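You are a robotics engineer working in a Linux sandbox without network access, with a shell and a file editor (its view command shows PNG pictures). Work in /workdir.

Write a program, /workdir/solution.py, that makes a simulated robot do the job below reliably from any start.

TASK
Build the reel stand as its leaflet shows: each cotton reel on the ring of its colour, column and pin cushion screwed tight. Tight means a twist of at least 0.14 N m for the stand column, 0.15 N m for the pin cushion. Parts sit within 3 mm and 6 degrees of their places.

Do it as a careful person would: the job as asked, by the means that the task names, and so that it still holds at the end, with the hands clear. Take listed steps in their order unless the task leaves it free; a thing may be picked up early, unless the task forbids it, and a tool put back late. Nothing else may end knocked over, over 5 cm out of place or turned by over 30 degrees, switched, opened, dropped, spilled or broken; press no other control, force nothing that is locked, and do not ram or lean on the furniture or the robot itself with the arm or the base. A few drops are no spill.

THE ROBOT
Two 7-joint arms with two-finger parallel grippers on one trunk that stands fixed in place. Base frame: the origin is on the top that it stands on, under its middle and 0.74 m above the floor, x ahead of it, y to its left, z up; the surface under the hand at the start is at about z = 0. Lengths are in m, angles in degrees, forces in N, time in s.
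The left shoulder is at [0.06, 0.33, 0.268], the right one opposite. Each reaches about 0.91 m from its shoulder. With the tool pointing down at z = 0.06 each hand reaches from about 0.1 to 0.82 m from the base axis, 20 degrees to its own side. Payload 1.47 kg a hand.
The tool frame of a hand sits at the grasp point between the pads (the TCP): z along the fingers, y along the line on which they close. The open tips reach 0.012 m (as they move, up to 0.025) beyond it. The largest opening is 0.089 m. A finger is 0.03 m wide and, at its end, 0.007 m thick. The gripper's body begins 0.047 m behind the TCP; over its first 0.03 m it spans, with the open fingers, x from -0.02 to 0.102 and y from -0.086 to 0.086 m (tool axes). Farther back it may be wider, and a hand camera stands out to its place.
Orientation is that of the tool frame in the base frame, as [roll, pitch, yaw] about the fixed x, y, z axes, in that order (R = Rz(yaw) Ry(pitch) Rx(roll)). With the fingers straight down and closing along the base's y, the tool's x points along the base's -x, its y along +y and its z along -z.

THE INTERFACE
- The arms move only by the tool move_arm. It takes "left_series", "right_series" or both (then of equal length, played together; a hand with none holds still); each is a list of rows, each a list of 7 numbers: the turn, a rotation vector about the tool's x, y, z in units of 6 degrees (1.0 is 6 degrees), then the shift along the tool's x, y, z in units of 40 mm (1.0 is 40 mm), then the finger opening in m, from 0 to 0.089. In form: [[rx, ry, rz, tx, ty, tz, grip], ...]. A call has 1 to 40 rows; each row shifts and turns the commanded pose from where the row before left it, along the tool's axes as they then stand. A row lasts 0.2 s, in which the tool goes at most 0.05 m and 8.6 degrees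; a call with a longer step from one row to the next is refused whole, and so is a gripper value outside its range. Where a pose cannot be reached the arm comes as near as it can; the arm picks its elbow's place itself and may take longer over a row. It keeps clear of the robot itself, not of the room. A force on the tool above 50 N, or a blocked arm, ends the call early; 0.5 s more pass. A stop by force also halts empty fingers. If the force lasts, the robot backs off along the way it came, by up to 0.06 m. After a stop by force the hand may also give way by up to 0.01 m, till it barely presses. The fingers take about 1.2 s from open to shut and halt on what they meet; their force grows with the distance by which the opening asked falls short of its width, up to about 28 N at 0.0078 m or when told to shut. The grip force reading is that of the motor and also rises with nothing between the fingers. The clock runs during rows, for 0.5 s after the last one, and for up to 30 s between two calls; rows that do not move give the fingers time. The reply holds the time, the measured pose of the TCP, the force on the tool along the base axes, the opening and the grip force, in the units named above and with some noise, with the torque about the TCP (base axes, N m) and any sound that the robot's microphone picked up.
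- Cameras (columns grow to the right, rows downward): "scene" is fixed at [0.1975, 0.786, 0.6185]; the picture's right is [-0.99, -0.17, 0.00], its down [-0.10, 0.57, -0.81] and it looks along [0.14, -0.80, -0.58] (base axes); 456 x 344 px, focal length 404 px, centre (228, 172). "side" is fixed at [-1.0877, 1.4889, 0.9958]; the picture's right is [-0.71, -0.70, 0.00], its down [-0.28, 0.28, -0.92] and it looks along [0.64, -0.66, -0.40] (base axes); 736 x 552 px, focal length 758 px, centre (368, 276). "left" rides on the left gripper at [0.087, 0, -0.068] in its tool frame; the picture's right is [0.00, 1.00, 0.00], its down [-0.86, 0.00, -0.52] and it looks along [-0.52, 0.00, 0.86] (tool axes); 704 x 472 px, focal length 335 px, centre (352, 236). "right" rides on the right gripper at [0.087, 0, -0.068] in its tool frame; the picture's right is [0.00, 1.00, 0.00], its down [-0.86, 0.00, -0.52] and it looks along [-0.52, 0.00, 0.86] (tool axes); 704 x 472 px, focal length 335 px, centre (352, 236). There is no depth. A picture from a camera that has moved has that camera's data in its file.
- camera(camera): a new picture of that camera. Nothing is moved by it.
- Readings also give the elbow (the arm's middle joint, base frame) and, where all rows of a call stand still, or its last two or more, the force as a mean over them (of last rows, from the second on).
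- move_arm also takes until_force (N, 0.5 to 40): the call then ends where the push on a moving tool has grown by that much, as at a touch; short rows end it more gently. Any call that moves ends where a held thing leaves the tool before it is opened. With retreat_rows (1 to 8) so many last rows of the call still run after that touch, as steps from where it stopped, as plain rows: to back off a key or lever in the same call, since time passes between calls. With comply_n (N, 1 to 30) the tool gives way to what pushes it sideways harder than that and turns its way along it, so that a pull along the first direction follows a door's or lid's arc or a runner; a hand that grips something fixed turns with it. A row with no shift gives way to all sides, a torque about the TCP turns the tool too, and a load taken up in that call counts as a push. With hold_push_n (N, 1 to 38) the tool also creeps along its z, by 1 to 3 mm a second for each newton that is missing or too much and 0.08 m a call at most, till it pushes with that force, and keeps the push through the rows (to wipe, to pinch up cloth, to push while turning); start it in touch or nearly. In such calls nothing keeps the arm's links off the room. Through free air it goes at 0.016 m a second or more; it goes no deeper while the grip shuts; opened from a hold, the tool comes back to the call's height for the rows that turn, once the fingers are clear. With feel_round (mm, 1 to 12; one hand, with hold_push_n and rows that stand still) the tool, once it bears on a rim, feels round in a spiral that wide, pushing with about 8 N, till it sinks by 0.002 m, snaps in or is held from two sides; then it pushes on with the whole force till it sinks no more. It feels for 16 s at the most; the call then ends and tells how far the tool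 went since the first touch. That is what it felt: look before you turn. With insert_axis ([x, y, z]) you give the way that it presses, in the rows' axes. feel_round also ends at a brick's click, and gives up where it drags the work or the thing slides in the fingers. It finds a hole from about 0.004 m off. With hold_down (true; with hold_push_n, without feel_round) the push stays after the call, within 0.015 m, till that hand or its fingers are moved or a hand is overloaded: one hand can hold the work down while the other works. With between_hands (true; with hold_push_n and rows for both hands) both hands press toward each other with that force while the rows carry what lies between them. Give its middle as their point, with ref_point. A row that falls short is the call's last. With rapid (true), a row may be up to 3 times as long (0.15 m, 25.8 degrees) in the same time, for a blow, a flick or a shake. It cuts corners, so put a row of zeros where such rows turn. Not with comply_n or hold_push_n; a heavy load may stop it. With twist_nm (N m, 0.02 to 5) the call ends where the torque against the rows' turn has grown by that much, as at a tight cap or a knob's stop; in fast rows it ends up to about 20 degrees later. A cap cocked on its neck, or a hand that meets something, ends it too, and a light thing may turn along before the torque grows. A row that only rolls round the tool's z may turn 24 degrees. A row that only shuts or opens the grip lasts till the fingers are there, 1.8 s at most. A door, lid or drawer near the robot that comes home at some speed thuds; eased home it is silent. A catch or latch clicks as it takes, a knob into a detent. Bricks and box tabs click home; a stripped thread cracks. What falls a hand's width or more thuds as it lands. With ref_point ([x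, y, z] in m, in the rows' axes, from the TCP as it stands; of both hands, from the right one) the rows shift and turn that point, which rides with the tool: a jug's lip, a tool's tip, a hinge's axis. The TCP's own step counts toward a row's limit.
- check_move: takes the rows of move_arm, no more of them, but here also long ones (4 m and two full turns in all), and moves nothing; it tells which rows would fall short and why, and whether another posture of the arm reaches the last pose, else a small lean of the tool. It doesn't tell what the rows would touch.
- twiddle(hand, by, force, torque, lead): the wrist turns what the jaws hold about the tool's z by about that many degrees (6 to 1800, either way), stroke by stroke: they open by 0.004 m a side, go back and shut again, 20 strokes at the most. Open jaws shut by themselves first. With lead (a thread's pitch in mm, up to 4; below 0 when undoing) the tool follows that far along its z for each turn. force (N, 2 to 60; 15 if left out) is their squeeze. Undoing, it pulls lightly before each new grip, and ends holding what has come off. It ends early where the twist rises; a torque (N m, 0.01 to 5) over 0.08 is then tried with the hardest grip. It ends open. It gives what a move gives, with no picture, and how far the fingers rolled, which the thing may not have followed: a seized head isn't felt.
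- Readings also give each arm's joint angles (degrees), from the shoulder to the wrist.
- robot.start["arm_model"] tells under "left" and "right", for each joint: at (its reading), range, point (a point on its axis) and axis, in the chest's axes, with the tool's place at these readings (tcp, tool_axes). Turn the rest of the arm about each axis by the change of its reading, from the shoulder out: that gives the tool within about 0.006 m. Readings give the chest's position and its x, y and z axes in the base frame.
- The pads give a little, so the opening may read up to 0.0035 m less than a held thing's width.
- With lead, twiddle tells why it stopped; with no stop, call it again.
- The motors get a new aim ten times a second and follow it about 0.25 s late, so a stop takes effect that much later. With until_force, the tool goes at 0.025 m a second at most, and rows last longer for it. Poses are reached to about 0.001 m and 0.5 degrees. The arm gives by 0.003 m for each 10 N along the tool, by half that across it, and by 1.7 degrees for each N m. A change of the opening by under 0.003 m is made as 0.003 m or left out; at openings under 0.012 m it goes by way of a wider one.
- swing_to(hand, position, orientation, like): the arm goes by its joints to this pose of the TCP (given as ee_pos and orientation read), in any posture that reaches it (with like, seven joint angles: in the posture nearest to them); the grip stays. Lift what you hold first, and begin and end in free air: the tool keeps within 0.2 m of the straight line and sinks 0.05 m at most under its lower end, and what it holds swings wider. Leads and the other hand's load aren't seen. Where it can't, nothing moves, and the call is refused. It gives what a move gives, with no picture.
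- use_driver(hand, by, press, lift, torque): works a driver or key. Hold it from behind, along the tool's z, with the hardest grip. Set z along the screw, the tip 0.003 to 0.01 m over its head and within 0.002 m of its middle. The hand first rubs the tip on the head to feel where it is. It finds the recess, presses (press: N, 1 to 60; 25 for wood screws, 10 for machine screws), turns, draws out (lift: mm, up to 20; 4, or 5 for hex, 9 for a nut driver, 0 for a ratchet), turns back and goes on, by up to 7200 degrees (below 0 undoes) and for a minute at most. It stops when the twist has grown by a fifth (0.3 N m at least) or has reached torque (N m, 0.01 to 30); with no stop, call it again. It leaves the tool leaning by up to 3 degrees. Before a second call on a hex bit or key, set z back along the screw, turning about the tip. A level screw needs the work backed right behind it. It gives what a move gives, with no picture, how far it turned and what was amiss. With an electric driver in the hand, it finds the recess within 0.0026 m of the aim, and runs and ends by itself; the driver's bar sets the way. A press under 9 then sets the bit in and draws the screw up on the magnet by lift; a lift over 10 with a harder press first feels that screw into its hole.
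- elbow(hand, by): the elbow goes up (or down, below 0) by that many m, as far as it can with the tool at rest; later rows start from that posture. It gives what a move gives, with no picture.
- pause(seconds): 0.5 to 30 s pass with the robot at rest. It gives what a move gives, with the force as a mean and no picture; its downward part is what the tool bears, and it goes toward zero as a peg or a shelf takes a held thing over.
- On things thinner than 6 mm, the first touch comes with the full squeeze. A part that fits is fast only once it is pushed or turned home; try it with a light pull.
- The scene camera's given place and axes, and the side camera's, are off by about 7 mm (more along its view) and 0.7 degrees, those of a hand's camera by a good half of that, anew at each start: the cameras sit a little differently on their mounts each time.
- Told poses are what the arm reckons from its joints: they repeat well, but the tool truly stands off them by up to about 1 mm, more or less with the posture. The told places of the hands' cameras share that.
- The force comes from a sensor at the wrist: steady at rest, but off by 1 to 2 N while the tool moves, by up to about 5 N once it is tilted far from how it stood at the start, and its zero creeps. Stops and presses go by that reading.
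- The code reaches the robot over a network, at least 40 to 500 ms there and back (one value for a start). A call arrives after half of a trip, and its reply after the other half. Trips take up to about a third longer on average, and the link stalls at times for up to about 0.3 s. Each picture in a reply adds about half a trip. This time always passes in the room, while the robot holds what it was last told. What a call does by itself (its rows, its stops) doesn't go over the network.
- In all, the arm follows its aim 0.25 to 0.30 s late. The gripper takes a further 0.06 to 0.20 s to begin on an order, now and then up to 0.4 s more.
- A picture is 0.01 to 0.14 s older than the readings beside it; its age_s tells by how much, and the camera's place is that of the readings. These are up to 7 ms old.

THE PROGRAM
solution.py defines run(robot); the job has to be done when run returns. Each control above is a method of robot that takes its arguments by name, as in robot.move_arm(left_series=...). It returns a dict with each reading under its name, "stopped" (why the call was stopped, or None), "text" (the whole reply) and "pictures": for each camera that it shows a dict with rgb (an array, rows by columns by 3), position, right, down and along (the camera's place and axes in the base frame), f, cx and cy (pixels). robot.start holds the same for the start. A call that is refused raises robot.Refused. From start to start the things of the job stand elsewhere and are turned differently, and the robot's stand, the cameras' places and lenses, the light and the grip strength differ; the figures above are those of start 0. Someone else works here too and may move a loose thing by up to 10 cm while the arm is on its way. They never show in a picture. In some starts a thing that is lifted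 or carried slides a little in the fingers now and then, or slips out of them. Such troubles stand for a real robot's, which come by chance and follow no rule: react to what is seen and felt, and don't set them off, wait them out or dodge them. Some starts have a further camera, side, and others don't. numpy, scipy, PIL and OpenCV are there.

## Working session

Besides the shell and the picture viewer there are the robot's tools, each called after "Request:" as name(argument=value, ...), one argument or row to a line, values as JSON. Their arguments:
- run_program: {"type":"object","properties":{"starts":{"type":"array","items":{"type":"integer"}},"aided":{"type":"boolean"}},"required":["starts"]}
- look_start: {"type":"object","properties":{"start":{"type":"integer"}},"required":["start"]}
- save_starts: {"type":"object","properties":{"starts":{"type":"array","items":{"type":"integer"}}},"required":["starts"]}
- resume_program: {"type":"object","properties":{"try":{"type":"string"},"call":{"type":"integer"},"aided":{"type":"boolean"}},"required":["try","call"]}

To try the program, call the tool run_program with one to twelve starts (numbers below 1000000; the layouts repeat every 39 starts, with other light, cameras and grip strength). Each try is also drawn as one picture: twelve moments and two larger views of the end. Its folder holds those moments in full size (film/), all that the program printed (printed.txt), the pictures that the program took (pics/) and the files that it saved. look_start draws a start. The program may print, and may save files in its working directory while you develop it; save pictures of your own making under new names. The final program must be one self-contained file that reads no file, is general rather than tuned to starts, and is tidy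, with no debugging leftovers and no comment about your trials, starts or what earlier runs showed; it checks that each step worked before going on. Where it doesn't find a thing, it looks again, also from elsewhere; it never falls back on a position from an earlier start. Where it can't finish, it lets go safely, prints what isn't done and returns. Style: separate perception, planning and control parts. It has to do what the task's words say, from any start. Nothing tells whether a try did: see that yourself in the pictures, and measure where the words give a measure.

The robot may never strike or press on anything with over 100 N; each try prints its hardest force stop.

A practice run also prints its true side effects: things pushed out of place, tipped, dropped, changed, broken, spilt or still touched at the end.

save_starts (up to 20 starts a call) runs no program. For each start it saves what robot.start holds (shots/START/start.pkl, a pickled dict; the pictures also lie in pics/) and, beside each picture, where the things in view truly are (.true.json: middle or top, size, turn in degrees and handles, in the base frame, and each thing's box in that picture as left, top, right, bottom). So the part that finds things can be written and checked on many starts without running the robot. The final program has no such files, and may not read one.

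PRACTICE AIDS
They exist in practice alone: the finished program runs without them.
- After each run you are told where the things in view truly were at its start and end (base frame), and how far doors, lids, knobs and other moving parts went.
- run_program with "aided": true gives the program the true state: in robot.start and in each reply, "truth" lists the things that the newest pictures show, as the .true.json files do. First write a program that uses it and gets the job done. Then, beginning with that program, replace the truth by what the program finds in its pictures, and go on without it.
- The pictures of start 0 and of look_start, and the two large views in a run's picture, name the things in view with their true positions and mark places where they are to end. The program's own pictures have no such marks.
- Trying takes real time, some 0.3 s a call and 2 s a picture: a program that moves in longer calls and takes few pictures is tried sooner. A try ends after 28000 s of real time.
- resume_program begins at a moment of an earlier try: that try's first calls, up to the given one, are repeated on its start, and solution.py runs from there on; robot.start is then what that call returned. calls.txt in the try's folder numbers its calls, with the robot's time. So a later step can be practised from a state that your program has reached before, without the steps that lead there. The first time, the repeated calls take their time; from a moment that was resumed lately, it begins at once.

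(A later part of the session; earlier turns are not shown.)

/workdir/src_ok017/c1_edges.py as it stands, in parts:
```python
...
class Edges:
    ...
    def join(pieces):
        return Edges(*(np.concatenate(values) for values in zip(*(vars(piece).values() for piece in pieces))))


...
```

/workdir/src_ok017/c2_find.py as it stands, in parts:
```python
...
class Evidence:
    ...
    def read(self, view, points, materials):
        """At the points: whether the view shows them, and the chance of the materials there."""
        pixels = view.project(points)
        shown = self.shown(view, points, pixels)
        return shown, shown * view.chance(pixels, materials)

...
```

```bash
cd /workdir; cat dry.py stress.py t_crop.py t_inhand2.py; ls runs | tail -30; ls cases
```

```text
from lib import *
import sys,time
START=pickle.load(open('shots/0/start.pkl','rb'))
class FakeRobot:
    class Refused(Exception): pass
    def __init__(s,st): s.start=st
N=dict(sw=0)
def f_move(self,T=None,**o):
    for t in ([] if T is None else [T]):
        n=int(separation(self.aim,t)[0]/0.03)+1; a=self.aim
        for k in range(1,n+1):
            q,ok=self.kinematics.solve(between(a,t,k/n),self.joints[None],margin=0.02); self.joints=q[0]
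        if not ok[0]: print('   MOVE SHORT',t[:3,3])
        self.aim=self.pose=t
    self.opening=self.grip if self.grip>0 else 0.03; self.stopped=None
    return True
def f_swing(self,t,q): self.joints=q; self.aim=self.pose=t; N['sw']+=1
Arm.move=f_move; Arm.swing=f_swing; Arm.pause=lambda s,x=0:None; Arm.holding=property(lambda s:bool(s.load)); Arm.twiddle=lambda s,*a:(0,True)
Lookout.look=lambda s,a:None; Lookout.confirm=lambda *a:None; Lookout.is_home=lambda *a:True; Lookout.read_foot=lambda *a,**k:False
def rl(s,arm): arm.load.pose=arm.pose@arm.grasp.hold
Lookout.read_load=rl; Handler.recolour=lambda *a:False; Lookout.calibrate=lambda s,*a:s.scene.move_foot(s.scene.levelled(s.scene.foot.pose))
def insp(s,part):
    v=[]
    for arm in s.arms_near(part): v+=s.close_views(arm,part.middle,2-len(v),[part])
    if len(v)<2: print('   only',len(v),'views of',part.name,part.middle)
    s.close_ups={part:v}; return True
Lookout.inspect=insp
def ph(s,arm,f,**k): arm.move(arm.grasp.aligned(arm.aim,s.scene.seat(arm.load,f.thread))); return True
Handler.press_home=ph
_sd=Handler.set_down
def sd(s,arm,tilt):
    p=arm.load; _sd(s,arm,tilt); p.pose=rest_pose(p.shape,s.scene,p.middle,bearing(p.axis),tilt)
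Handler.set_down=sd
_plan=Planner.plan
def plan(s,part):
    t=time.time(); p=_plan(s,part); t=time.time()-t
    if not p: print('   NO PLAN',part.name,part.middle,round(part.tilt),round(t,1))
    elif p.cost>7.5 or t>15 or (p.tilt is not None and part.tilt>25 and abs(p.tilt-part.tilt)<25): print('   plan',part.name,part.middle,round(part.tilt),'->',p.tilt,p.arm.name,'cost %.1f (g %.1f pick %.1f) lean %.0f t %.1f'%(p.cost,p.grasp.cost,p.reach.cost,p.grasp.lean,t))
    return p
Planner.plan=plan
import json
def layout(k,rng):
    tr={}
    for f in glob.glob(f'shots/{k}/pics/*.true.json')+glob.glob(f'shots/{k}/*.true.json'):
        j=json.load(open(f)); j=j if isinstance(j,list) else j.get('things',j)
        for t in j: tr[(t['name'],tuple(t['centre']))]=t
    ts=true_scene(list(tr.values()))
    for p,c in zip(sorted(ts.all('pin'),key=lambda p:p.pose[1,3]),COLOURS): p.colour=c
    for p,c in zip(ts.all('reel'),COLOURS): p.colour=c
    if ts.foot.tilt>2: ts.foot.pose=pose(ts.foot.middle*[1,1,0]+[0.002,0,0.008],axes_along(turn(EY,-6)@UP,ts.foot.pose[:3,0]))
    for p in ts.parts:
        if p.tilt>3:
            m,best=p.middle,None
            for az in rng.permutation(72)*5:
                q=replace(p,pose=rest_pose(p.shape,ts,m,az,p.tilt)); pts=np.vstack([q.hull(),np.linspace(q.at(0),q.at(q.shape.height),8)])
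                c=max(0,abs(q.middle[2]-m[2])-0.0015)+max(0,-min(o.distance(pts).min() for o in ts.things([p])))
                if best is None or c<best[0]-1e-4: best=(c,q.pose)
            p.pose=best[1]
    return ts
if __name__=='__main__':
  for k in map(int,sys.argv[1:]):
    t0=time.time(); N['sw']=0; ts=layout(k,np.random.default_rng(k)); b=Builder(FakeRobot(pickle.load(open(f'shots/{k}/start.pkl','rb')))); b.TRIES=2
    set_scene(b.scene,scene_state(ts)); b.scene.parts.append(Part('peg',pose(),fitted=True)); b.scene.move_foot(b.scene.foot.pose)
    lo=b.lookout; print('layout',k,'shift',b.planner.foot_shift())
    lo.park(lo.arms['left']); lo.park(lo.arms['right']); lo.survey=lambda:None
    m=b.build(); b.clear_hands(); print('   missing',m[:2],'swings',N['sw'],'t',round(time.time()-t0),flush=True)
"""displace one part at random and see whether it can be planned for"""
from dry import *
import dry; Planner.plan=dry._plan
def prepare(k,rng,kind,colour):
    ts=layout(k,rng); b=Builder(FakeRobot(pickle.load(open(f'shots/{k}/start.pkl','rb'))))
    set_scene(b.scene,scene_state(ts)); sc=b.scene; sc.parts.append(Part('peg',pose(),fitted=True)); sc.move_foot(sc.foot.pose)
    for a in b.lookout.arms.values(): a.joints=a.waiting=PARKED; a.pose=a.aim=a.kinematics.tools(PARKED)[0]
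    sh=b.planner.foot_shift()
    if sh is not None: sc.foot.pose=shifted(sc.foot.pose,sh)
    order=list(FITTINGS)
    for p in sc.parts:
        if p.kind in order and order.index(p.kind)<order.index(kind): p.fitted=True
    sc.move_foot(sc.levelled(sc.foot.pose))
    return b,next(p for p in sc.all(kind) if p.colour==colour)
def restore(c):
    b=Builder(FakeRobot(pickle.load(open(f"shots/{c['k']}/start.pkl",'rb')))); set_scene(b.scene,c['scene'])
    for a in b.lookout.arms.values(): a.joints=a.waiting=PARKED; a.pose=a.aim=a.kinematics.tools(PARKED)[0]
    return b,b.scene.parts[c['index']]
def near(b,p):
    sc=b.scene; H=p.hull()
    d=[(float(o.distance(H).min()),getattr(o,'kind',type(o).__name__)) for o in sc.things([p])]+[(float(b.lookout.space.stand_gap(spheres(H,0)[None])[0]),'robot')]
    return ' '.join('%s %.0f'%(n,x*1000) for x,n in sorted(d)[:3])
if __name__=='__main__':
  for seed in range(int(sys.argv[1]),int(sys.argv[2])):
    rng=np.random.default_rng(seed); k=int(rng.integers(39)); kind=rng.choice(['column','column','reel','reel','reel','thimble','dish','cushion','pin'])
    b,p=prepare(k,rng,kind,rng.choice(COLOURS) if kind in('reel','pin') else ''); sc=b.scene; m=p.middle
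    tilt=p.tilt if rng.random()<0.7 else {'reel':90,'thimble':90,'cushion':70}.get(kind,p.tilt)
    if kind=='pin': tilt=90; m=(m+sc.foot.middle)/2
    if kind=='dish': tilt=0
    for _ in range(200):
        p.pose=rest_pose(p.shape,sc,m+0.1*np.sqrt(rng.random())*heading(rng.random()*360),rng.random()*360,tilt); H=np.vstack([p.hull(),np.linspace(p.at(0),p.at(p.shape.height),9)])
        if min(o.distance(H).min() for o in sc.things([p]))>(0.0 if kind=='pin' else 0.008) and b.lookout.space.stand_gap(spheres(H,0)[None])[0]>0.02 and (kind=='pin' or p.middle[2]<0.045) and np.ptp(sc.floor(H))<0.012: break
    t=time.time(); pl=b.planner.plan(p)
    print(seed,'L%d'%k,kind,(p.middle*1000).round(),'t%.0f az%.0f'%(p.tilt,bearing(p.axis)),near(b,p),'->',pl and '%s %s cost %.1f'%(pl.tilt,pl.arm.name,pl.cost),'%.0fs'%(time.time()-t),flush=True)
    if not pl or pl.cost>10: pickle.dump(dict(k=k,scene=scene_state(sc),index=sc.parts.index(p)),open(f'cases/{seed}.pkl','wb'))
from lib import *
def crops(R,ns,point,r=45,size=240,cols=6,classes=False):
    tiles=[]
    PAL=dict(wood=(230,190,120),red=(255,0,0),yellow=(255,255,0),green=(0,200,0),blue=(0,60,255),purple=(180,0,220),dark=(90,40,10),grey=(200,200,200),hole=(0,0,0),table=(60,110,90),felt=(110,120,150))
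    for n in ns:
        v=R.view(n); uv=v.project(np.array(point))
        if not((uv>0)&(uv<v.size)).all(): continue
        k=size/(2*r); M=np.array([[k,0,k*(r-uv[0])],[0,k,k*(r-uv[1])]])
        im=cv2.warpAffine(v.rgb,M,(size,size),flags=cv2.INTER_CUBIC); cv2.putText(im,str(n),(3,16),0,0.55,(255,255,255),2); tiles.append(im)
        if classes:
            c=(PALETTE.chances[v.cells]@np.array([PAL[m] for m in MATERIALS])).astype(np.uint8)
            tiles.append(cv2.warpAffine(c,M,(size,size),flags=cv2.INTER_NEAREST))
    while len(tiles)%cols: tiles.append(np.zeros((size,size,3),np.uint8))
    Image.fromarray(np.vstack([np.hstack(tiles[i:i+cols]) for i in range(0,len(tiles),cols)])).save('v.png')
if __name__=='__main__':
    crops(Run(sys.argv[1]),eval(sys.argv[2]),eval(sys.argv[3]),*map(eval,sys.argv[4:]))
from lib import *
C=sum((pickle.load(open(f'inhand{i}.pkl','rb')) for i in (0,1)),[])
def err(c,name,h):
    ref=c['fits']['none'][0][0]; d=(h-ref)[:3,3]*1000; z=d@c['down']; return np.linalg.norm(d-z*c['down']),abs(z)
def choose(F,wc,we,ws,margin):
    s=np.array([wc*c+we*e+ws*sup-0.03*st*(i>0) for i,(h,c,e,sup,st) in enumerate(F)]); s[0]+=margin
    return F[s.argmax()][0]
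for k in FITTINGS:
    cs=[c for c in C if c['k']==k]; d=np.array([(c['fits']['none'][0][0]-c['true'])[:3,3]*1000 for c in cs])
    print(k,len(cs),'firm shift',d.mean(0).round(2),d.std(0).round(2),'judge min %.2f'%min((c['fits']['none'][0][1]+c['fits']['none'][0][2])/2 for c in cs))
    for w in ((.5,.5,0,-9),(.5,.5,0,0.04),(.5,.5,0,0.08),(0.2,.4,0.4,0.04),(0,.5,0.5,0.04),(0,0,1,0.05)):
        row=[]
        for name in ('none','s3','s8','w4','w12'):
            E=np.array([err(c,name,choose(c['fits'][name],*w)) for c in cs]); row.append('%s %3.0f%%/%3.0f%%'%(name,100*(E[:,0]>1.2).mean(),100*(E[:,1]>2).mean()))
        print('  ',w,' '.join(row))
012_start7
013_start0
013_start7
014_start0
014_start1
014_start7
014_start9
015_start9
016_start15
016_start16
016_start3
016_start4
016_start6
016_start7
017_start10
017_start12
017_start14
017_start18
017_start2
017_start23
017_start5
017_start8
018_start17
018_start19
018_start24
018_start28
018_start30
018_start31
018_start36
018_start37
10.pkl
132.pkl
147.pkl
175.pkl
179.pkl
191.pkl
208.pkl
220.pkl
245.pkl
248.pkl
274.pkl
34.pkl
43.pkl
```

```bash
cd /workdir; python3 - <<'E'
import glob,re,numpy as np
for d in sorted(glob.glob('runs/01[4678]_start*')):
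    n=0;out=[]
    for l in open(d+'/log.txt'):
        if ' inhand ' in l and 'before err' in l:
            n+=1
            m=re.search(r'inhand (.*?) (\d+) shift (\S+) ang (\S+) m (\S+) err(\S+) tilt (\S+) \| before err(\S+) tilt (\S+)',l)
            e=np.array(eval(m[8])); t=list(map(float,m[9].split('/')))
            if np.linalg.norm(e)>2 or abs(t[0]-t[1])>3: out.append('   %s p%s before %s %s after %s %s m%s'%(m[1].replace('for the ','').replace(' ring',''),m[2],m[8],m[9],m[6],m[7],m[5]))
    print(d[5:],n,len(out)); print('\n'.join(out[:4])) if out else 0
E
grep -h "slipped\|held thing\|left the" runs/01[4678]*/log.txt | cut -c1-200 | head
```

```text
014_start0 29 3
   pin blue p58 before (-0.4,0.5,-2.4) 0/2 after (-0.4,0.6,-3.0) 0/2 m0.72
   pin purple p66 before (-0.7,0.4,-5.0) 0/1 after (-1.6,0.5,-4.6) 1/1 m0.52
   dish p121 before (0.2,-0.0,3.3) 0/1 after (-0.3,0.5,-0.2) 0/1 m0.71
014_start1 28 0
014_start7 20 0
014_start9 27 0
016_start15 30 5
   pin yellow p34 before (-2.1,-0.5,-0.1) 0/0 after (-0.9,-0.3,0.4) 1/0 m0.51
   blue reel p76 before (-1.1,-1.8,-0.7) 0/180 after (-1.7,-3.0,-0.0) 0/180 m0.42
   blue reel p80 before (-0.2,0.6,-0.5) 0/180 after (-0.6,2.2,-2.2) 0/180 m0.63
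   blue reel p81 before (-0.4,1.7,-2.0) 0/179 after (-0.2,1.0,-1.3) 1/179 m0.62
016_start16 31 1
   blue reel p85 before (0.1,-1.5,-1.4) 0/0 after (0.1,-1.3,-1.3) 0/0 m0.46
016_start3 31 2
   pin purple p49 before (-3.1,-1.4,0.3) 0/1 after (-1.9,-0.7,1.1) 3/1 m0.52
   purple reel p88 before (1.6,1.0,-1.6) 0/1 after (2.0,1.3,-2.2) 0/1 m0.62
016_start4 29 1
   purple reel p84 before (0.7,1.5,-1.8) 0/1 after (0.9,2.2,-2.5) 0/1 m0.67
016_start6 33 4
   pin purple p52 before (-1.8,-1.5,-0.5) 0/0 after (-1.2,-1.1,1.0) 1/0 m0.47
   purple reel p90 before (-0.6,-0.3,-1.0) 0/179 after (-1.1,-0.3,-0.7) 1/179 m0.20
   purple reel p99 before (0.1,-0.5,-1.2) 0/180 after (0.1,-0.5,-0.7) 1/180 m0.65
   purple reel p100 before (-0.5,-0.8,-0.3) 0/180 after (-0.5,-0.9,-0.2) 0/180 m0.63
016_start7 27 0
017_start10 31 3
   purple reel p91 before (-1.0,1.7,-1.1) 0/1 after (-1.1,2.2,-1.7) 0/1 m0.63
   purple reel p92 before (-0.4,1.1,-3.0) 0/9 after (-1.0,2.9,-2.9) 7/9 m0.62
   purple reel p93 before (-1.0,2.2,-2.8) 0/1 after (-0.9,2.1,-2.6) 0/1 m0.64
017_start12 33 7
   red reel p59 before (-0.2,0.1,0.5) 0/179 after (-0.6,-0.8,0.5) 0/179 m0.41
   red reel p63 before (-0.0,0.2,-0.2) 0/180 after (0.2,-0.2,-0.3) 1/180 m0.60
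   red reel p64 before (0.4,-0.8,-0.2) 0/179 after (1.0,-1.7,-0.8) 1/179 m0.58
   purple reel p96 before (-0.4,-1.3,0.4) 0/179 after (-0.7,-1.7,-0.0) 0/179 m0.38
017_start14 33 3
   pin purple p62 before (-0.4,-0.1,-3.0) 0/2 after (-0.6,-0.1,-5.1) 2/2 m0.56
   pin purple p63 before (-1.0,0.1,-9.1) 0/6 after (-1.7,-0.1,-10.0) 1/6 m0.57
   pin purple p64 before (-0.8,-0.4,-12.5) 0/1 after (-1.2,-0.4,-11.8) 0/1 m0.43
017_start18 30 3
   yellow reel p67 before (-0.4,0.5,-1.2) 0/177 after (0.7,0.2,-0.9) 1/177 m0.39
   yellow reel p71 before (0.2,0.1,-0.2) 0/180 after (-0.1,-0.1,-0.7) 1/180 m0.48
   yellow reel p72 before (0.1,-0.1,-1.1) 0/180 after (0.0,-0.2,-1.2) 0/180 m0.46
017_start2 29 1
   green reel p71 before (1.6,-1.1,1.0) 0/0 after (0.7,-1.0,-0.1) 1/0 m0.47
017_start23 30 4
   green reel p76 before (-0.6,-1.1,0.9) 0/179 after (0.3,-0.1,0.3) 0/179 m0.30
   green reel p80 before (0.8,0.4,0.1) 0/180 after (0.5,0.4,-0.5) 1/180 m0.55
   green reel p81 before (-0.5,0.2,-0.5) 0/180 after (-0.7,0.3,-0.7) 0/180 m0.55
   cushion p113 before (-0.8,-6.6,-4.3) 0/47 after (-0.9,-6.5,-5.9) 0/47 m0.36
017_start5 31 7
   pin yellow p42 before (-1.7,-1.1,-7.0) 0/1 after (-2.2,-1.3,-4.7) 2/1 m0.61
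   red reel p62 before (-0.2,-0.1,-0.1) 0/179 after (-0.5,-0.2,-0.6) 0/179 m0.30
   red reel p66 before (-0.2,0.1,-0.3) 0/180 after (0.1,-0.4,-0.8) 1/180 m0.50
   red reel p67 before (0.2,-1.0,-0.8) 0/180 after (0.3,-0.9,-0.6) 0/180 m0.48
017_start8 28 2
   red reel p63 before (-9.4,-1.4,-7.0) 0/117 after (-8.8,-1.3,-5.7) 1/117 m0.21
   cushion p118 before (-0.2,1.7,-1.6) 0/3 after (0.1,1.2,-1.0) 1/3 m0.56
018_start17 28 3
   green reel p83 before (-0.0,-0.3,0.4) 0/180 after (0.0,-0.4,-0.1) 1/180 m0.54
   green reel p87 before (-0.2,-0.7,-0.5) 0/180 after (-0.3,-1.2,-1.2) 1/180 m0.49
   green reel p88 before (0.5,-1.4,-1.0) 0/179 after (0.6,-1.5,-1.0) 0/179 m0.48
018_start19 52 7
   yellow reel p99 before (0.0,0.6,1.4) 0/179 after (-0.1,0.2,0.5) 0/179 m0.60
   yellow reel p103 before (0.2,-0.4,0.3) 0/180 after (0.1,-0.3,-0.1) 2/180 m0.57
   yellow reel p104 before (0.5,0.2,-0.1) 0/178 after (1.1,-0.2,-0.4) 1/178 m0.56
   green reel p110 before (-1.2,-1.3,-1.1) 0/1 after (-1.2,-1.5,-1.2) 0/1 m0.55
018_start24 21 2
   pin yellow p43 before (0.3,-2.0,-0.2) 0/0 after (-0.1,-1.2,0.7) 2/0 m0.75
   pin purple p56 before (-0.4,0.5,-3.2) 0/3 after (-0.4,0.7,-3.4) 0/3 m0.76
018_start28 28 26
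   column p35 before (-3.3,0.1,0.7) 0/1 after (-3.2,0.0,2.2) 0/1 m0.42
   column p39 before (-0.4,-0.6,3.1) 1/1 after (-0.1,-1.2,2.2) 1/1 m0.40
   pin red p43 before (-0.9,0.4,2.0) 0/0 after (-0.8,0.3,2.3) 1/0 m0.69
   pin yellow p47 before (-0.7,-2.0,-2.0) 0/1 after (-0.7,-2.1,-3.8) 0/1 m0.50
018_start30 30 2
   pin blue p50 before (0.9,1.2,-1.9) 0/0 after (0.6,0.1,-0.9) 3/0 m0.45
   thimble p102 before (-0.1,-0.6,-2.8) 0/0 after (-0.1,-0.6,-0.2) 0/0 m0.14
018_start31 26 0
018_start36 27 6
   pin red p32 before (-0.0,-0.4,-7.1) 0/0 after (0.5,1.1,-5.6) 2/0 m0.69
   pin red p33 before (0.1,1.3,-9.0) 0/3 after (0.6,2.5,-7.4) 1/3 m0.68
   pin purple p48 before (0.1,0.2,-2.6) 0/1 after (-0.1,1.2,-4.2) 1/1 m0.74
   pin red p53 before (3.9,-15.7,-9.9) 0/75 after (4.4,-16.5,-9.5) 2/75 m0.52
018_start37 43 10
   pin red p65 before (1.0,1.5,-1.3) 0/0 after (1.1,1.6,-1.3) 0/0 m0.64
   pin blue p76 before (2.9,2.5,-0.5) 0/5 after (4.0,2.7,-4.0) 3/5 m0.54
   pin blue p77 before (2.7,1.9,-4.0) 0/1 after (3.0,2.1,-7.8) 3/1 m0.60
   pin blue p78 before (3.6,2.4,-11.3) 0/4 after (3.5,2.2,-11.3) 0/4 m0.57
  846 c403 p92   reply right [] (440.0,19.2,119.0) op 0.0000 F [ 0.6 -1.  -0.7] stopped in row 5 (right hand): the held thing left the tool; the commanded pose is now the measured one
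  846 c403 p92 RECOVER Setback('a move ended early (stopped in row 5 (right hand): the held thing left the tool; the commanded pose is now the measured one)') ['mount', 'take', 'glide']
  651 c304 p67   reply right ['hand', 'position', 'orientation', 'like'] (426.2,-136.0,170.7) op 0.0000 F [-1.6  4.7  1.4] stopped (right hand): the held thing left the tool
  651 c304 p67 RECOVER Setback('a swing ended early (stopped (right hand): the held thing left the tool; the commanded pose is now the measured one)') ['mount', 'fit', 'insert', 'bring_over_seat', 'ap
 1046 c433 p91   reply left [] (181.4,-153.6,119.1) op 0.0000 F [ 0.  -0.7 -0.1] stopped in row 5 (left hand): the held thing left the tool
 1046 c433 p91 RECOVER Setback('a move ended early (stopped in row 5 (left hand): the held thing left the tool; the commanded pose is now the measured one)') ['mount', 'take', 'glide']
  196 c103 p27   reply left ['hand', 'position', 'orientation', 'like'] (335.6,57.0,179.4) op 0.0000 F [-0.7 -0.5  0.4] stopped (left hand): the held thing left the tool
  196 c103 p27 RECOVER Setback('a swing ended early (stopped (left hand): the held thing left the tool; the commanded pose is now the measured one)') ['mount', 'fit', 'insert', 'bring_over_seat', 'app
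  411 c152 p35   reply right [] (418.0,111.2,150.6) op 0.0000 F [ 0.1 -0.3  0. ] stopped in row 5 (right hand): the held thing left the tool
  411 c152 p35 RECOVER Setback('a move ended early (stopped in row 5 (right hand): the held thing left the tool; the commanded pose is now the measured one)') ['mount', 'take', 'glide']
```

```bash
cd /workdir; grep -n "blue ring" -A7 runs/018_start37/log.txt | cut -c1-260 | head -70
```

```text
101:  725 c307 p75 PLAN pin for the blue ring (388.5,247.5,49.0) t0 az-38 -> (None, 'left', 'cost 0.2 lean 0 open 0.022') dt 0
102:  729 c310 p76 confirmed pin for the blue ring err(-2.7,2.8,0.1) tilt 0/7 m 0.21
103-  737 c313 p76 shut left (388.2,247.6,89.6) op 0.0075
104:  743 c317 p77 inhand pin for the blue ring 76 shift (-1.0,-0.4,3.5) ang 3.1 m 0.54 err(4.0,2.7,-4.0) tilt 3/5 | before err(2.9,2.5,-0.5) tilt 0/5
105-  743 c317 p77 foot [76] (253.8,-12.8,29.0) yaw 132.2 sup 0.80 n 239 err(0.8,1.2,-1.0) tilt 0/0 
106:  751 c320 p78 inhand pin for the blue ring 77 shift (-0.6,-0.1,3.7) ang 2.7 m 0.60 err(3.0,2.1,-7.8) tilt 3/1 | before err(2.7,1.9,-4.0) tilt 0/1
107-  751 c320 p78 foot [77] (253.6,-13.0,29.0) yaw 132.2 sup 0.77 n 228 err(0.6,1.0,-1.0) tilt 0/0 
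108-  757 c322 p78   reply left ['until_force'] (272.5,39.7,110.9) op 0.0075 F [-0.1  0.   0.2] stopped in row 14 (left hand): TOUCH
109-  775 c323 p78   reply left ['hold_push_n', 'feel_round', 'insert_axis'] (273.8,41.7,107.5) op 0.0075 F [-0.3 -0.2  7. ] the left tool went since the first touch: [0.0012, 0.0023, -0.0032]
110-  775 c323 p78 press_home False z over seat (-0.1,-1.8,6.8)
111:  780 c327 p79 inhand pin for the blue ring 78 shift (0.2,-0.0,0.0) ang 0.3 m 0.57 err(3.5,2.2,-11.3) tilt 0/4 | before err(3.6,2.4,-11.3) tilt 0/4
112-  780 c327 p79 foot [78] (253.5,-13.2,29.0) yaw 132.2 sup 0.76 n 236 err(0.5,0.8,-1.0) tilt 0/0 
113-  786 c329 p79   reply left ['until_force'] (272.1,40.0,107.8) op 0.0075 F [-0.3  0.5  0.1] stopped in row 17 (left hand): TOUCH
114-  804 c330 p79   reply left ['hold_push_n', 'feel_round', 'insert_axis'] (272.5,33.3,104.4) op 0.0080 F [0.  2.5 6.2] the left tool went since the first touch: [0.0001, -0.0059, -0.0032]
115-  804 c330 p79 press_home False z over seat (-4.7,3.9,3.6)
116:  808 c334 p80 inhand pin for the blue ring 79 shift (-1.6,0.0,-1.9) ang 2.6 m 0.52 err(4.1,2.6,-12.7) tilt 3/2 | before err(2.6,1.7,-14.4) tilt 0/2
117-  808 c334 p80 foot [79] (253.7,-13.3,29.0) yaw 132.1 sup 0.81 n 229 err(0.7,0.7,-1.0) tilt 0/0 
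118-  815 c336 p80   reply left ['until_force'] (273.1,38.7,104.0) op 0.0080 F [-0.4  0.3  0.1] stopped in row 18 (left hand): TOUCH
119-  833 c337 p80   reply left ['hold_push_n', 'feel_round', 'insert_axis'] (276.5,33.9,101.5) op 0.0075 F [1.4 3.5 8. ] the left tool went since the first touch: [0.0035, -0.005, -0.0026]
120-  833 c337 p80 press_home False z over seat (-7.5,1.4,2.6)
121-  833 c337 p80 RECOVER Setback('it does not go onto its mate') ['mount', 'fit', 'insert']
122-  847 c340 p80   reply left ['until_force'] (274.5,33.1,101.6) op 0.0075 F [-0.3  0.2  0. ] stopped in row 40 (left hand): TOUCH
123-  853 c343 p80 PLAN pin for the purple ring (386.7,287.7,49.1) t0 az-37 -> (None, 'left', 'cost 0.4 lean 0 open 0.022') dt 0
--
145:  999 c388 p87 find pin for the blue ring [85, 86] (300.2,125.2,12.2) m 0.70 err(8.2,4.2,-0.8) tilt 91/90
146: 1008 c395 p89 find pin for the blue ring [87, 88] (291.5,121.7,13.2) m 0.81 err(-0.5,0.7,0.2) tilt 90/90
147: 1008 c395 p89 PLAN pin for the blue ring (291.5,121.7,13.2) t90 az19 -> (90, 'left', 'cost 4.1 lean 90 open 0.022') dt 4
148: 1017 c398 p90 confirmed pin for the blue ring err(-0.5,0.7,0.2) tilt 90/90 m 0.73
149- 1026 c401 p90 shut left (310.0,127.5,35.8) op 0.0075
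150: 1033 c405 p91 inhand pin for the blue ring 90 shift (-0.3,-0.2,1.4) ang 0.9 m 0.59 err(0.7,1.2,-1.3) tilt 91/90 | before err(0.5,0.8,0.1) tilt 90/90
151- 1038 c407 p91   reply left ['until_force'] (417.1,-98.8,36.7) op 0.0075 F [-0.5  0.5  0. ] stopped in row 11 (left hand): TOUCH
152: 1059 c419 p93 find pin for the blue ring [91, 92] (416.8,-119.3,13.3) m 0.79 err(-0.2,-0.3,0.3) tilt 90/90
153- 1059 c419 p93 find yellow reel [91, 92] (361.2,-192.9,30.8) m 0.65 err(-0.8,0.1,-0.2) tilt 0/0
154: 1059 c419 p93 PLAN pin for the blue ring (416.8,-119.3,13.3) t90 az-90 -> (90, 'right', 'cost 3.8 lean 90 open 0.022') dt 4
155: 1069 c422 p94 confirmed pin for the blue ring err(-0.4,-0.1,-0.0) tilt 90/90 m 0.74
156- 1077 c425 p94 shut right (416.1,-138.6,35.8) op 0.0075
157: 1086 c429 p95 inhand pin for the blue ring 94 shift (-0.1,0.1,-0.1) ang 0.1 m 0.37 err(0.5,0.1,-0.0) tilt 90/90 | before err(0.4,0.2,-0.1) tilt 90/90
158- 1091 c431 p95   reply right ['until_force'] (416.5,-82.7,35.8) op 0.0075 F [ 0.  -0.4  0.4] stopped in row 10 (right hand): TOUCH
159: 1103 c440 p97 find pin for the blue ring [95, 96] (416.9,-102.3,13.4) m 0.80 err(0.9,-0.3,0.4) tilt 90/90
160: 1103 c440 p97 PLAN pin for the blue ring (416.9,-102.3,13.4) t90 az90 -> (90, 'right', 'cost 3.5 lean 90 open 0.022') dt 4
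161: 1111 c443 p98 confirmed pin for the blue ring err(0.8,-0.3,0.2) tilt 90/90 m 0.73
162- 1120 c446 p98 shut right (416.8,-83.1,35.7) op 0.0075
163: 1125 c450 p99 inhand pin for the blue ring 98 shift (-1.1,-0.1,1.3) ang 0.7 m 0.39 err(0.7,-1.4,-1.1) tilt 90/90 | before err(0.7,-0.3,0.2) tilt 90/90
164- 1131 c452 p99   reply right ['until_force'] (416.8,-82.3,35.6) op 0.0075 F [ 0.2  0.1 -0.3] stopped in row 12 (right hand): TOUCH
165: 1143 c461 p101 find pin for the blue ring [99, 100] (417.1,-101.4,13.6) m 0.80 err(1.1,-0.4,0.6) tilt 90/90
166: 1143 c461 p101 PLAN pin for the blue ring (417.1,-101.4,13.6) t90 az90 -> (90, 'right', 'cost 3.5 lean 90 open 0.022') dt 3
167: 1150 c464 p102 confirmed pin for the blue ring err(1.1,-0.3,0.5) tilt 90/90 m 0.74
168- 1159 c467 p102 shut right (416.9,-82.0,36.1) op 0.0075
169: 1164 c471 p103 inhand pin for the blue ring 102 shift (-0.0,0.0,0.6) ang 0.2 m 0.37 err(0.6,0.1,-0.3) tilt 90/90 | before err(0.6,0.1,0.3) tilt 90/90
170- 1169 c473 p103   reply right ['until_force'] (416.6,-83.3,36.2) op 0.0075 F [-0.2 -0.1  0.5] stopped in row 10 (right hand): TOUCH
171: 1181 c482 p105 find pin for the blue ring [103, 104] (416.9,-102.6,13.4) m 0.80 err(0.9,-0.6,0.4) tilt 90/90
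172: 1181 c482 p105 PLAN pin for the blue ring (416.9,-102.6,13.4) t90 az90 -> (90, 'right', 'cost 3.5 lean 90 open 0.022') dt 4
173: 1189 c485 p106 confirmed pin for the blue ring err(0.8,-0.4,0.5) tilt 90/90 m 0.73
174- 1197 c488 p106 shut right (416.7,-83.3,35.8) op 0.0075
175: 1203 c492 p107 inhand pin for the blue ring 106 shift (0.3,0.1,0.2) ang 0.1 m 0.38 err(0.2,0.6,0.6) tilt 90/90 | before err(0.2,0.3,0.8) tilt 90/90
176- 1208 c494 p107   reply right ['until_force'] (416.6,-83.8,35.6) op 0.0075 F [-0.2  0.   0.4] stopped in row 10 (right hand): TOUCH
177- 1214 c497 p107 RECOVER Setback('it does not stay upright') ['mount']
178- 1225 c504 p109 find pin for the purple ring [107, 108] (320.6,-17.1,39.2) m 0.80 err(0.6,-0.1,0.2) tilt 90/90
179- 1225 c504 p109 PLAN pin for the purple ring (320.6,-17.1,39.2) t90 az-30 -> (None, 'right', 'cost 4.6 lean 45 open 0.022') dt 3
180- 1232 c507 p110 confirmed pin for the purple ring err(0.8,-0.1,0.5) tilt 90/90 m 0.74
181- 1239 c510 p110 shut right (354.3,-33.5,50.9) op 0.0080
182- 1247 c515 p111 inhand pin for the purple ring 110 shift (0.3,-0.3,0.7) ang 0.2 m 0.50 err(0.9,-1.0,1.7) tilt 0/1 | before err(0.4,-0.4,2.0) tilt 0/1
--
194: 1297 c542 p118 find pin for the blue ring [116, 117] (416.4,-102.5,13.4) m 0.80 err(0.4,0.5,0.4) tilt 90/90
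195: 1297 c542 p118 PLAN pin for the blue ring (416.4,-102.5,13.4) t90 az90 -> (90, 'left', 'cost 3.8 lean 90 open 0.022') dt 3
196: 1313 c548 p119 confirmed pin for the blue ring err(0.5,0.5,0.2) tilt 90/90 m 0.73
197- 1321 c551 p119 shut left (416.6,-83.3,36.4) op 0.0075
198: 1327 c555 p120 inhand pin for the blue ring 119 shift (0.2,-0.3,0.8) ang 0.5 m 0.45 err(-0.2,0.7,-0.1) tilt 91/90 | before err(0.1,0.5,0.7) tilt 90/90
199- 1333 c557 p120   reply left ['until_force'] (417.2,-83.3,36.6) op 0.0075 F [-0.6  0.5  0.1] stopped in row 12 (left hand): TOUCH
200: 1354 c569 p122 find pin for the blue ring [120, 121] (416.9,-103.0,13.3) m 0.80 err(-0.1,-0.0,0.3) tilt 89/90
```

```bash
cd /workdir; python3 - <<'E'
import glob,re,numpy as np,collections
tot=collections.Counter()
for d in sorted(glob.glob('runs/01[4678]_start*')):
    L=open(d+'/log.txt').read().split('\n'); kind=None
    for i,l in enumerate(L):
        if ' inhand ' in l: kind=re.search(r'inhand (.*?) \d+ shift',l)[1]; last=l
        if 'press_home' in l:
            k='pin' if 'pin' in kind.split()[0] else kind.split()[-1]; tot[k]+=1
            if 'feel_round' in L[i-1]:
                tot[k+'_feel']+=1
                e=re.search(r'm \S+ err(\S+) tilt (\S+)',last)
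                z0=re.search(r'\] \((\S+)\)',L[i-2])
                print(d[5:].replace('_start','/'),k,'err',e and e[1],e and e[2],'went',re.search(r'touch: (\[.*?\])',L[i-1])[1] if 'touch:' in L[i-1] else L[i-1][-60:],l.split('press_home')[1].replace('z over seat',''))
print(tot)
E
```

```text
014/0 pin err (-0.4,0.6,-3.0) 0/2 went [-0.003, 0.0014, -0.0195]  True  (-0.3,-0.3,-5.1)
014/0 pin err (-1.1,-0.5,-0.9) 0/1 went [-0.0003, 0.0017, -0.0035]  False  (1.2,0.5,12.9)
014/0 pin err (-1.6,0.5,-4.6) 1/1 went [-0.0044, 0.0037, -0.0124]  True  (-4.0,-2.2,1.1)
014/1 column err (-1.1,-0.9,-0.9) 0/0 went [-0.0013, -0.0015, -0.009]  True  (0.8,0.3,4.6)
014/1 pin err (-0.2,-0.2,0.5) 0/1 went [-0.0009, 0.0001, -0.0019]  True  (0.5,1.4,-1.6)
014/1 pin err (-0.4,0.6,-1.0) 0/0 went [-0.0015, 0.002, -0.0023]  True  (-0.1,1.9,-3.5)
014/7 pin err (0.2,-0.8,-0.4) 0/0 went [0.0008, -0.0022, -0.0018]  True  (0.9,0.3,-2.4)
016/15 pin err (-0.1,-1.0,0.6) 0/1 went [-0.0019, 0.003, -0.0017]  True  (-0.6,0.3,-0.9)
016/3 pin err (-1.4,0.5,1.4) 0/2 went [-0.0033, 0.0019, -0.0026]  True  (-1.9,-0.5,0.6)
016/3 reel err (-1.7,-1.9,-1.3) 1/1 went [0.0, 0.0002, -0.0529]  True  (1.9,2.3,-1.0)
016/4 pin err (0.4,0.0,-1.2) 0/0 went [-0.0015, 0.0037, -0.0015]  True  (-0.4,0.8,-2.3)
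016/4 reel err (-1.1,-0.2,-0.7) 0/1 went [0.0003, -0.0027, -0.0001]  False  (2.0,-1.1,52.5)
016/6 pin err (0.2,-0.5,-0.9) 0/0 went [0.0011, 0.0006, -0.0041]  True  (2.6,-0.5,-4.5)
016/6 cushion err (-0.2,-1.1,-1.5) 1/0 went [-0.0009, 0.0, -0.0058]  True  (-0.6,-0.2,4.6)
016/7 pin err (0.0,-0.3,-0.6) 0/0 went [0.0012, 0.0003, -0.0019]  True  (1.2,-0.1,-2.5)
017/10 pin err (-1.4,-0.1,-1.9) 0/0 went [-0.0003, -0.0011, -0.0161]  True  (-0.2,0.6,-1.9)
017/10 reel err (-1.1,2.2,-1.7) 0/1 went [-0.0024, -0.0047, -0.0017]  False  (-5.9,-0.1,49.6)
017/10 reel err (-1.0,2.9,-2.9) 7/9 went [-0.0044, 0.0027, -0.0002]  False  (-0.7,3.7,50.5)
017/10 cushion err (0.1,-0.5,-0.5) 1/0 went [0.0001, -0.0005, 0.0]  True  (-0.4,-0.3,5.6)
017/12 pin err (-0.1,0.7,-1.2) 1/0 went [-0.0001, 0.0017, -0.0026]  True  (0.6,0.0,-3.8)
017/14 pin err (0.0,-0.4,-1.1) 0/0 went [-0.0003, 0.0014, -0.0032]  True  (0.5,1.5,-4.2)
017/14 pin err (-0.6,-0.1,-5.1) 2/2 went [-0.0018, -0.0014, -0.0035]  False  (-1.5,-2.3,8.7)
017/14 pin err (-1.7,-0.1,-10.0) 1/6 went [0.0029, -0.0043, -0.003]  False  (4.3,-5.8,4.9)
017/18 pin err (0.3,-0.1,-0.0) 0/1 went [0.0012, 0.0018, -0.002]  True  (1.9,3.6,-2.1)
017/23 column err (-0.2,0.4,-1.1) 1/0 went [-0.0013, 0.0003, -0.0091]  True  (0.2,0.7,4.2)
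017/23 cushion err (-0.5,0.1,-0.7) 0/0 went [0.0, -0.0005, 0.0]  True  (-0.2,-0.2,5.2)
017/5 pin err (-1.8,-1.4,-4.5) 2/0 went [0.0002, -0.0025, -0.0029]  False  (2.2,0.7,10.9)
017/5 pin err (-2.2,-1.3,-4.7) 2/1 went [-0.0031, 0.0003, -0.0194]  True  (-1.4,-1.0,-6.4)
017/8 column err (-0.0,1.2,-0.3) 1/0 went [-0.0048, 0.0023, -0.0003]  True  (2.8,5.0,3.8)
017/8 pin err (0.6,0.1,-2.7) 2/0 went [0.0012, -0.0038, -0.0013]  True  (-1.8,-1.8,-3.9)
017/8 pin err (0.6,-0.8,-0.0) 0/0 went [0.0017, 0.0029, -0.0006]  True  (0.7,-2.5,-1.0)
018/19 pin err (-0.1,-0.5,-0.4) 1/0 went [-0.0044, -0.0031, -0.0028]  True  (-1.0,1.6,-3.5)
018/28 column err (-0.1,-1.2,2.2) 1/1 went [0.0004, -0.0015, -0.0004]  True  (-0.0,1.6,6.6)
018/28 pin err (2.5,-2.0,1.2) 0/178 went [-0.0016, 0.0002, -0.0055]  False  (-0.1,-1.1,13.3)
018/28 pin err (-1.4,1.0,2.1) 0/180 went [0.0001, 0.0018, -0.005]  False  (-2.1,-1.6,14.8)
018/28 pin err (-1.5,0.9,2.5) 3/177 went [0.0, -0.005, -0.0058]  False  (2.8,3.3,14.4)
018/28 pin err (-0.4,0.9,3.2) 1/180 went [0.0007, -0.001, -0.0049]  True  (0.6,2.6,-2.2)
018/28 pin err (-0.6,-0.4,2.4) 1/179 went [-0.0016, 0.0, -0.0045]  False  (2.9,1.8,16.3)
018/28 pin err (-1.0,-2.1,-3.2) 0/177 went [0.0048, 0.0036, -0.003]  False  (-4.6,2.1,11.6)
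018/28 pin err (-1.4,-2.2,-4.9) 2/177 went [0.0046, -0.0034, -0.0034]  False  (0.8,6.8,9.0)
018/30 pin err (0.4,-0.8,-0.2) 0/1 went [0.0012, 0.0003, -0.0019]  True  (1.9,1.3,-2.7)
018/30 pin err (0.1,-0.2,-0.4) 0/1 went [0.0001, -0.0008, -0.0163]  True  (1.6,0.0,-0.2)
018/30 reel err (1.1,1.3,-2.0) 0/1 went [-0.0037, 0.0004, -0.053]  True  (-3.1,-2.4,-1.9)
018/31 pin err (-1.3,-0.3,-1.6) 0/0 went [0.0005, -0.0006, -0.0164]  True  (0.6,0.3,-1.1)
018/36 pin err (0.3,1.1,-3.8) 2/1 went [-0.0011, -0.001, -0.0033]  False  (0.4,-2.8,10.9)
018/36 pin err (0.5,1.1,-5.6) 2/0 went [-0.0051, 0.0004, -0.0034]  False  (-4.0,-1.6,8.7)
018/36 pin err (0.6,2.5,-7.4) 1/3 went [-0.0059, -0.0008, -0.003]  False  (-4.8,-3.6,6.9)
018/36 pin err (-0.1,1.2,-4.2) 1/1 went [-0.0019, -0.0006, -0.0209]  True  (0.7,-1.3,-7.0)
018/37 column err (0.3,1.0,-0.7) 1/0 went [0.0004, 0.0011, -0.0088]  True  (-0.5,-0.9,4.7)
018/37 pin err (3.0,2.1,-7.8) 3/1 went [0.0012, 0.0023, -0.0032]  False  (-0.1,-1.8,6.8)
018/37 pin err (3.5,2.2,-11.3) 0/4 went [0.0001, -0.0059, -0.0032]  False  (-4.7,3.9,3.6)
018/37 pin err (4.1,2.6,-12.7) 3/2 went [0.0035, -0.005, -0.0026]  False  (-7.5,1.4,2.6)
018/37 pin err (2.0,-0.4,-2.1) 0/1 went [-0.001, -0.0005, -0.0034]  False  (-1.4,-0.2,12.4)
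018/37 pin err (2.9,-0.5,-6.2) 0/3 went [-0.0048, -0.0051, -0.0031]  False  (-2.2,5.3,8.5)
018/37 pin err (2.1,-0.5,-8.4) 0/5 went [0.0, -0.0059, -0.005]  False  (-5.2,2.7,4.3)
Counter({'pin': 147, 'reel': 120, 'pin_feel': 42, 'column': 26, 'thimble': 20, 'dish': 20, 'cushion': 20, 'column_feel': 5, 'reel_feel': 5, 'cushion_feel': 3})
```

```bash
cd /workdir; export OMP_NUM_THREADS=1 OPENBLAS_NUM_THREADS=1; python3 t_inhand2.py; cat t_inhand.py
```

```text
column 48 firm shift [0.11 0.01 0.  ] [0.28 0.28 0.13] judge min -0.03
   (0.5, 0.5, 0, -9) none   6%/  0% s3   8%/  6% s8  12%/ 10% w4  31%/  2% w12  58%/ 23%
   (0.5, 0.5, 0, 0.04) none   0%/  0% s3   8%/ 40% s8   4%/ 25% w4  65%/  4% w12  79%/ 17%
   (0.5, 0.5, 0, 0.08) none   0%/  0% s3   6%/ 81% s8   2%/ 50% w4  73%/  8% w12  85%/ 17%
   (0.2, 0.4, 0.4, 0.04) none   0%/  0% s3   4%/  8% s8   8%/  8% w4  38%/  2% w12  56%/ 10%
   (0, 0.5, 0.5, 0.04) none   4%/  0% s3   4%/  8% s8  10%/  8% w4  31%/  0% w12  52%/ 12%
   (0, 0, 1, 0.05) none   4%/  0% s3   6%/ 10% s8   8%/ 10% w4  38%/  2% w12  54%/ 10%
pin 55 firm shift [-0.09 -0.02 -0.  ] [0.28 0.14 0.02] judge min 0.06
   (0.5, 0.5, 0, -9) none  18%/  9% s3  29%/ 24% s8  27%/ 45% w4  47%/ 36% w12  96%/ 44%
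   (0.5, 0.5, 0, 0.04) none   2%/  0% s3   5%/ 93% s8   9%/ 65% w4  51%/ 24% w12  98%/ 18%
   (0.5, 0.5, 0, 0.08) none   0%/  0% s3   0%/100% s8   0%/ 95% w4  78%/ 16% w12  96%/ 18%
   (0.2, 0.4, 0.4, 0.04) none   5%/  0% s3   7%/ 45% s8  20%/ 47% w4  40%/ 27% w12  96%/ 22%
   (0, 0.5, 0.5, 0.04) none   9%/  2% s3   9%/ 42% s8  25%/ 44% w4  35%/ 22% w12  96%/ 24%
   (0, 0, 1, 0.05) none   9%/  2% s3  13%/ 42% s8  22%/ 44% w4  42%/ 18% w12  96%/ 29%
reel 73 firm shift [ 0.04  0.04 -0.  ] [0.28 0.08 0.06] judge min -0.06
   (0.5, 0.5, 0, -9) none  10%/ 10% s3  19%/ 16% s8  16%/ 22% w4  41%/ 11% w12  63%/ 16%
   (0.5, 0.5, 0, 0.04) none   3%/  3% s3  16%/ 26% s8  14%/ 23% w4  78%/  4% w12  66%/  8%
   (0.5, 0.5, 0, 0.08) none   1%/  1% s3  14%/ 32% s8  14%/ 25% w4  93%/  1% w12  78%/ 10%
   (0.2, 0.4, 0.4, 0.04) none   1%/  1% s3  14%/ 23% s8  12%/ 22% w4  48%/  4% w12  49%/  7%
   (0, 0.5, 0.5, 0.04) none   1%/  1% s3  11%/ 22% s8  11%/ 22% w4  48%/  4% w12  49%/  7%
   (0, 0, 1, 0.05) none   3%/  3% s3  15%/ 23% s8  10%/ 23% w4  44%/  5% w12  51%/  7%
thimble 24 firm shift [0.16 0.   0.01] [0.33 0.06 0.04] judge min 0.32
   (0.5, 0.5, 0, -9) none   0%/  0% s3   0%/ 12% s8  54%/ 42% w4   0%/  0% w12  92%/  4%
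   (0.5, 0.5, 0, 0.04) none   0%/  0% s3   0%/ 17% s8  54%/ 46% w4  29%/  0% w12  96%/  4%
   (0.5, 0.5, 0, 0.08) none   0%/  0% s3   0%/ 21% s8  50%/ 54% w4  29%/  0% w12  96%/  4%
   (0.2, 0.4, 0.4, 0.04) none   0%/  0% s3   4%/ 12% s8  62%/ 50% w4  12%/  0% w12  96%/  4%
   (0, 0.5, 0.5, 0.04) none   0%/  0% s3   4%/ 12% s8  58%/ 50% w4  12%/  0% w12  92%/  0%
   (0, 0, 1, 0.05) none   0%/  0% s3   4%/ 12% s8  54%/ 46% w4  12%/  0% w12  92%/  4%
dish 23 firm shift [-0.33  0.03 -0.  ] [0.31 0.08 0.08] judge min 0.66
   (0.5, 0.5, 0, -9) none   0%/  0% s3  17%/ 13% s8  26%/ 48% w4   0%/  0% w12   4%/  0%
   (0.5, 0.5, 0, 0.04) none   0%/  0% s3  13%/ 22% s8  26%/ 48% w4   0%/  0% w12  13%/  0%
   (0.5, 0.5, 0, 0.08) none   0%/  0% s3  30%/ 39% s8  22%/ 48% w4   0%/  0% w12  26%/  0%
   (0.2, 0.4, 0.4, 0.04) none   0%/  0% s3  26%/ 26% s8  30%/ 48% w4   0%/  0% w12   9%/  0%
   (0, 0.5, 0.5, 0.04) none   0%/  0% s3  30%/ 30% s8  26%/ 52% w4   0%/  0% w12   9%/  0%
   (0, 0, 1, 0.05) none   0%/  0% s3  43%/ 52% s8  30%/ 52% w4   0%/  0% w12  17%/  0%
cushion 24 firm shift [ 0.04 -0.04  0.02] [0.32 0.11 0.1 ] judge min 0.42
   (0.5, 0.5, 0, -9) none   0%/  0% s3  12%/  4% s8   4%/  4% w4  42%/  0% w12  92%/  8%
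   (0.5, 0.5, 0, 0.04) none   0%/  0% s3  17%/ 12% s8   4%/  4% w4  92%/  4% w12 100%/  8%
   (0.5, 0.5, 0, 0.08) none   0%/  0% s3  21%/ 21% s8   4%/  8% w4  96%/  4% w12 100%/  8%
   (0.2, 0.4, 0.4, 0.04) none   0%/  0% s3   8%/  8% s8   0%/  4% w4  75%/  4% w12  96%/ 29%
   (0, 0.5, 0.5, 0.04) none   0%/  0% s3   8%/  4% s8   0%/  4% w4  67%/  4% w12  88%/ 25%
   (0, 0, 1, 0.05) none   4%/  0% s3   8%/  4% s8   0%/  8% w4  71%/ 12% w12  96%/ 38%
"""scores of the firm and the loose in-hand fits, with true holds and with made-up slides"""
from lib import *
S=[r for r in pickle.load(open('slides.pkl','rb')) if r[3] and 'start28' not in r[0] and np.linalg.norm(r[4])<2.2 and abs(r[5])<2.5]
rng=np.random.default_rng(0); out=[]; runs={}
S=[r for r in S if r[2] not in('reel','pin') or rng.random()<0.5][int(sys.argv[1])::2]
def fits(view,part,hold):
    pinch=pose([0,0,fingertip_reach(view.opening)-10*MM]); place,pads=inverse(pinch)@hold,Box(view.tool@pinch,np.zeros(3)); down=-UP@view.tool[:3,:3]
    loose=[1.2+3*abs(down[0]),0.4,1.2+3*abs(down[2]),0.7,3,0.7]; res=[]
    for spread,slide,swivel in [([0.6,0.4,0.2,0.5,0.7,0.5],0,0)]+[(loose,a,b) for a,b in grid([0,5,11],[0,-7,7,-18,18])]:
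        fit=fit_outline([view],pads,lambda _,eye:placed_edges(part,place,eye),spread,(5,3,2,2),start=[slide*down[0],0,slide*down[2],0,swivel,0])
        trial=replace(part,pose=fit.pose@place); c,e,_=match_terms(LayeredEvidence([view],()),trial,trial.middle[None],trial.axis[None])
        res.append((inverse(view.tool)@trial.pose,c[0],e[0],fit.support,fit.strain))
    return res
for d,n,k,*_ in S:
    if d not in runs: runs={d:Run(d)}
    R=runs[d]; r=R.recs[n]; v=R.view(n); p=R.scene(n).parts[r['load']]; h=r['hold']; down=-UP@v.tool[:3,:3]
    pinch=pose([0,0,fingertip_reach(v.opening)-10*MM]); case=dict(d=d,n=n,k=k,true=h,down=down,fits={})
    for name,(sl,sw) in dict(none=(0,0),s3=(3,0),s8=(8,0),w4=(0,rng.choice([-4,4])),w12=(0,rng.choice([-12,12]))).items():
        h2=shifted(pinch@pose(rotation=turn(EY,sw))@inverse(pinch)@h,-sl*MM*down)
        case['fits'][name]=fits(v,p,h2)
    out.append(case)
pickle.dump(out,open(f'inhand{sys.argv[1]}.pkl','wb'))
```

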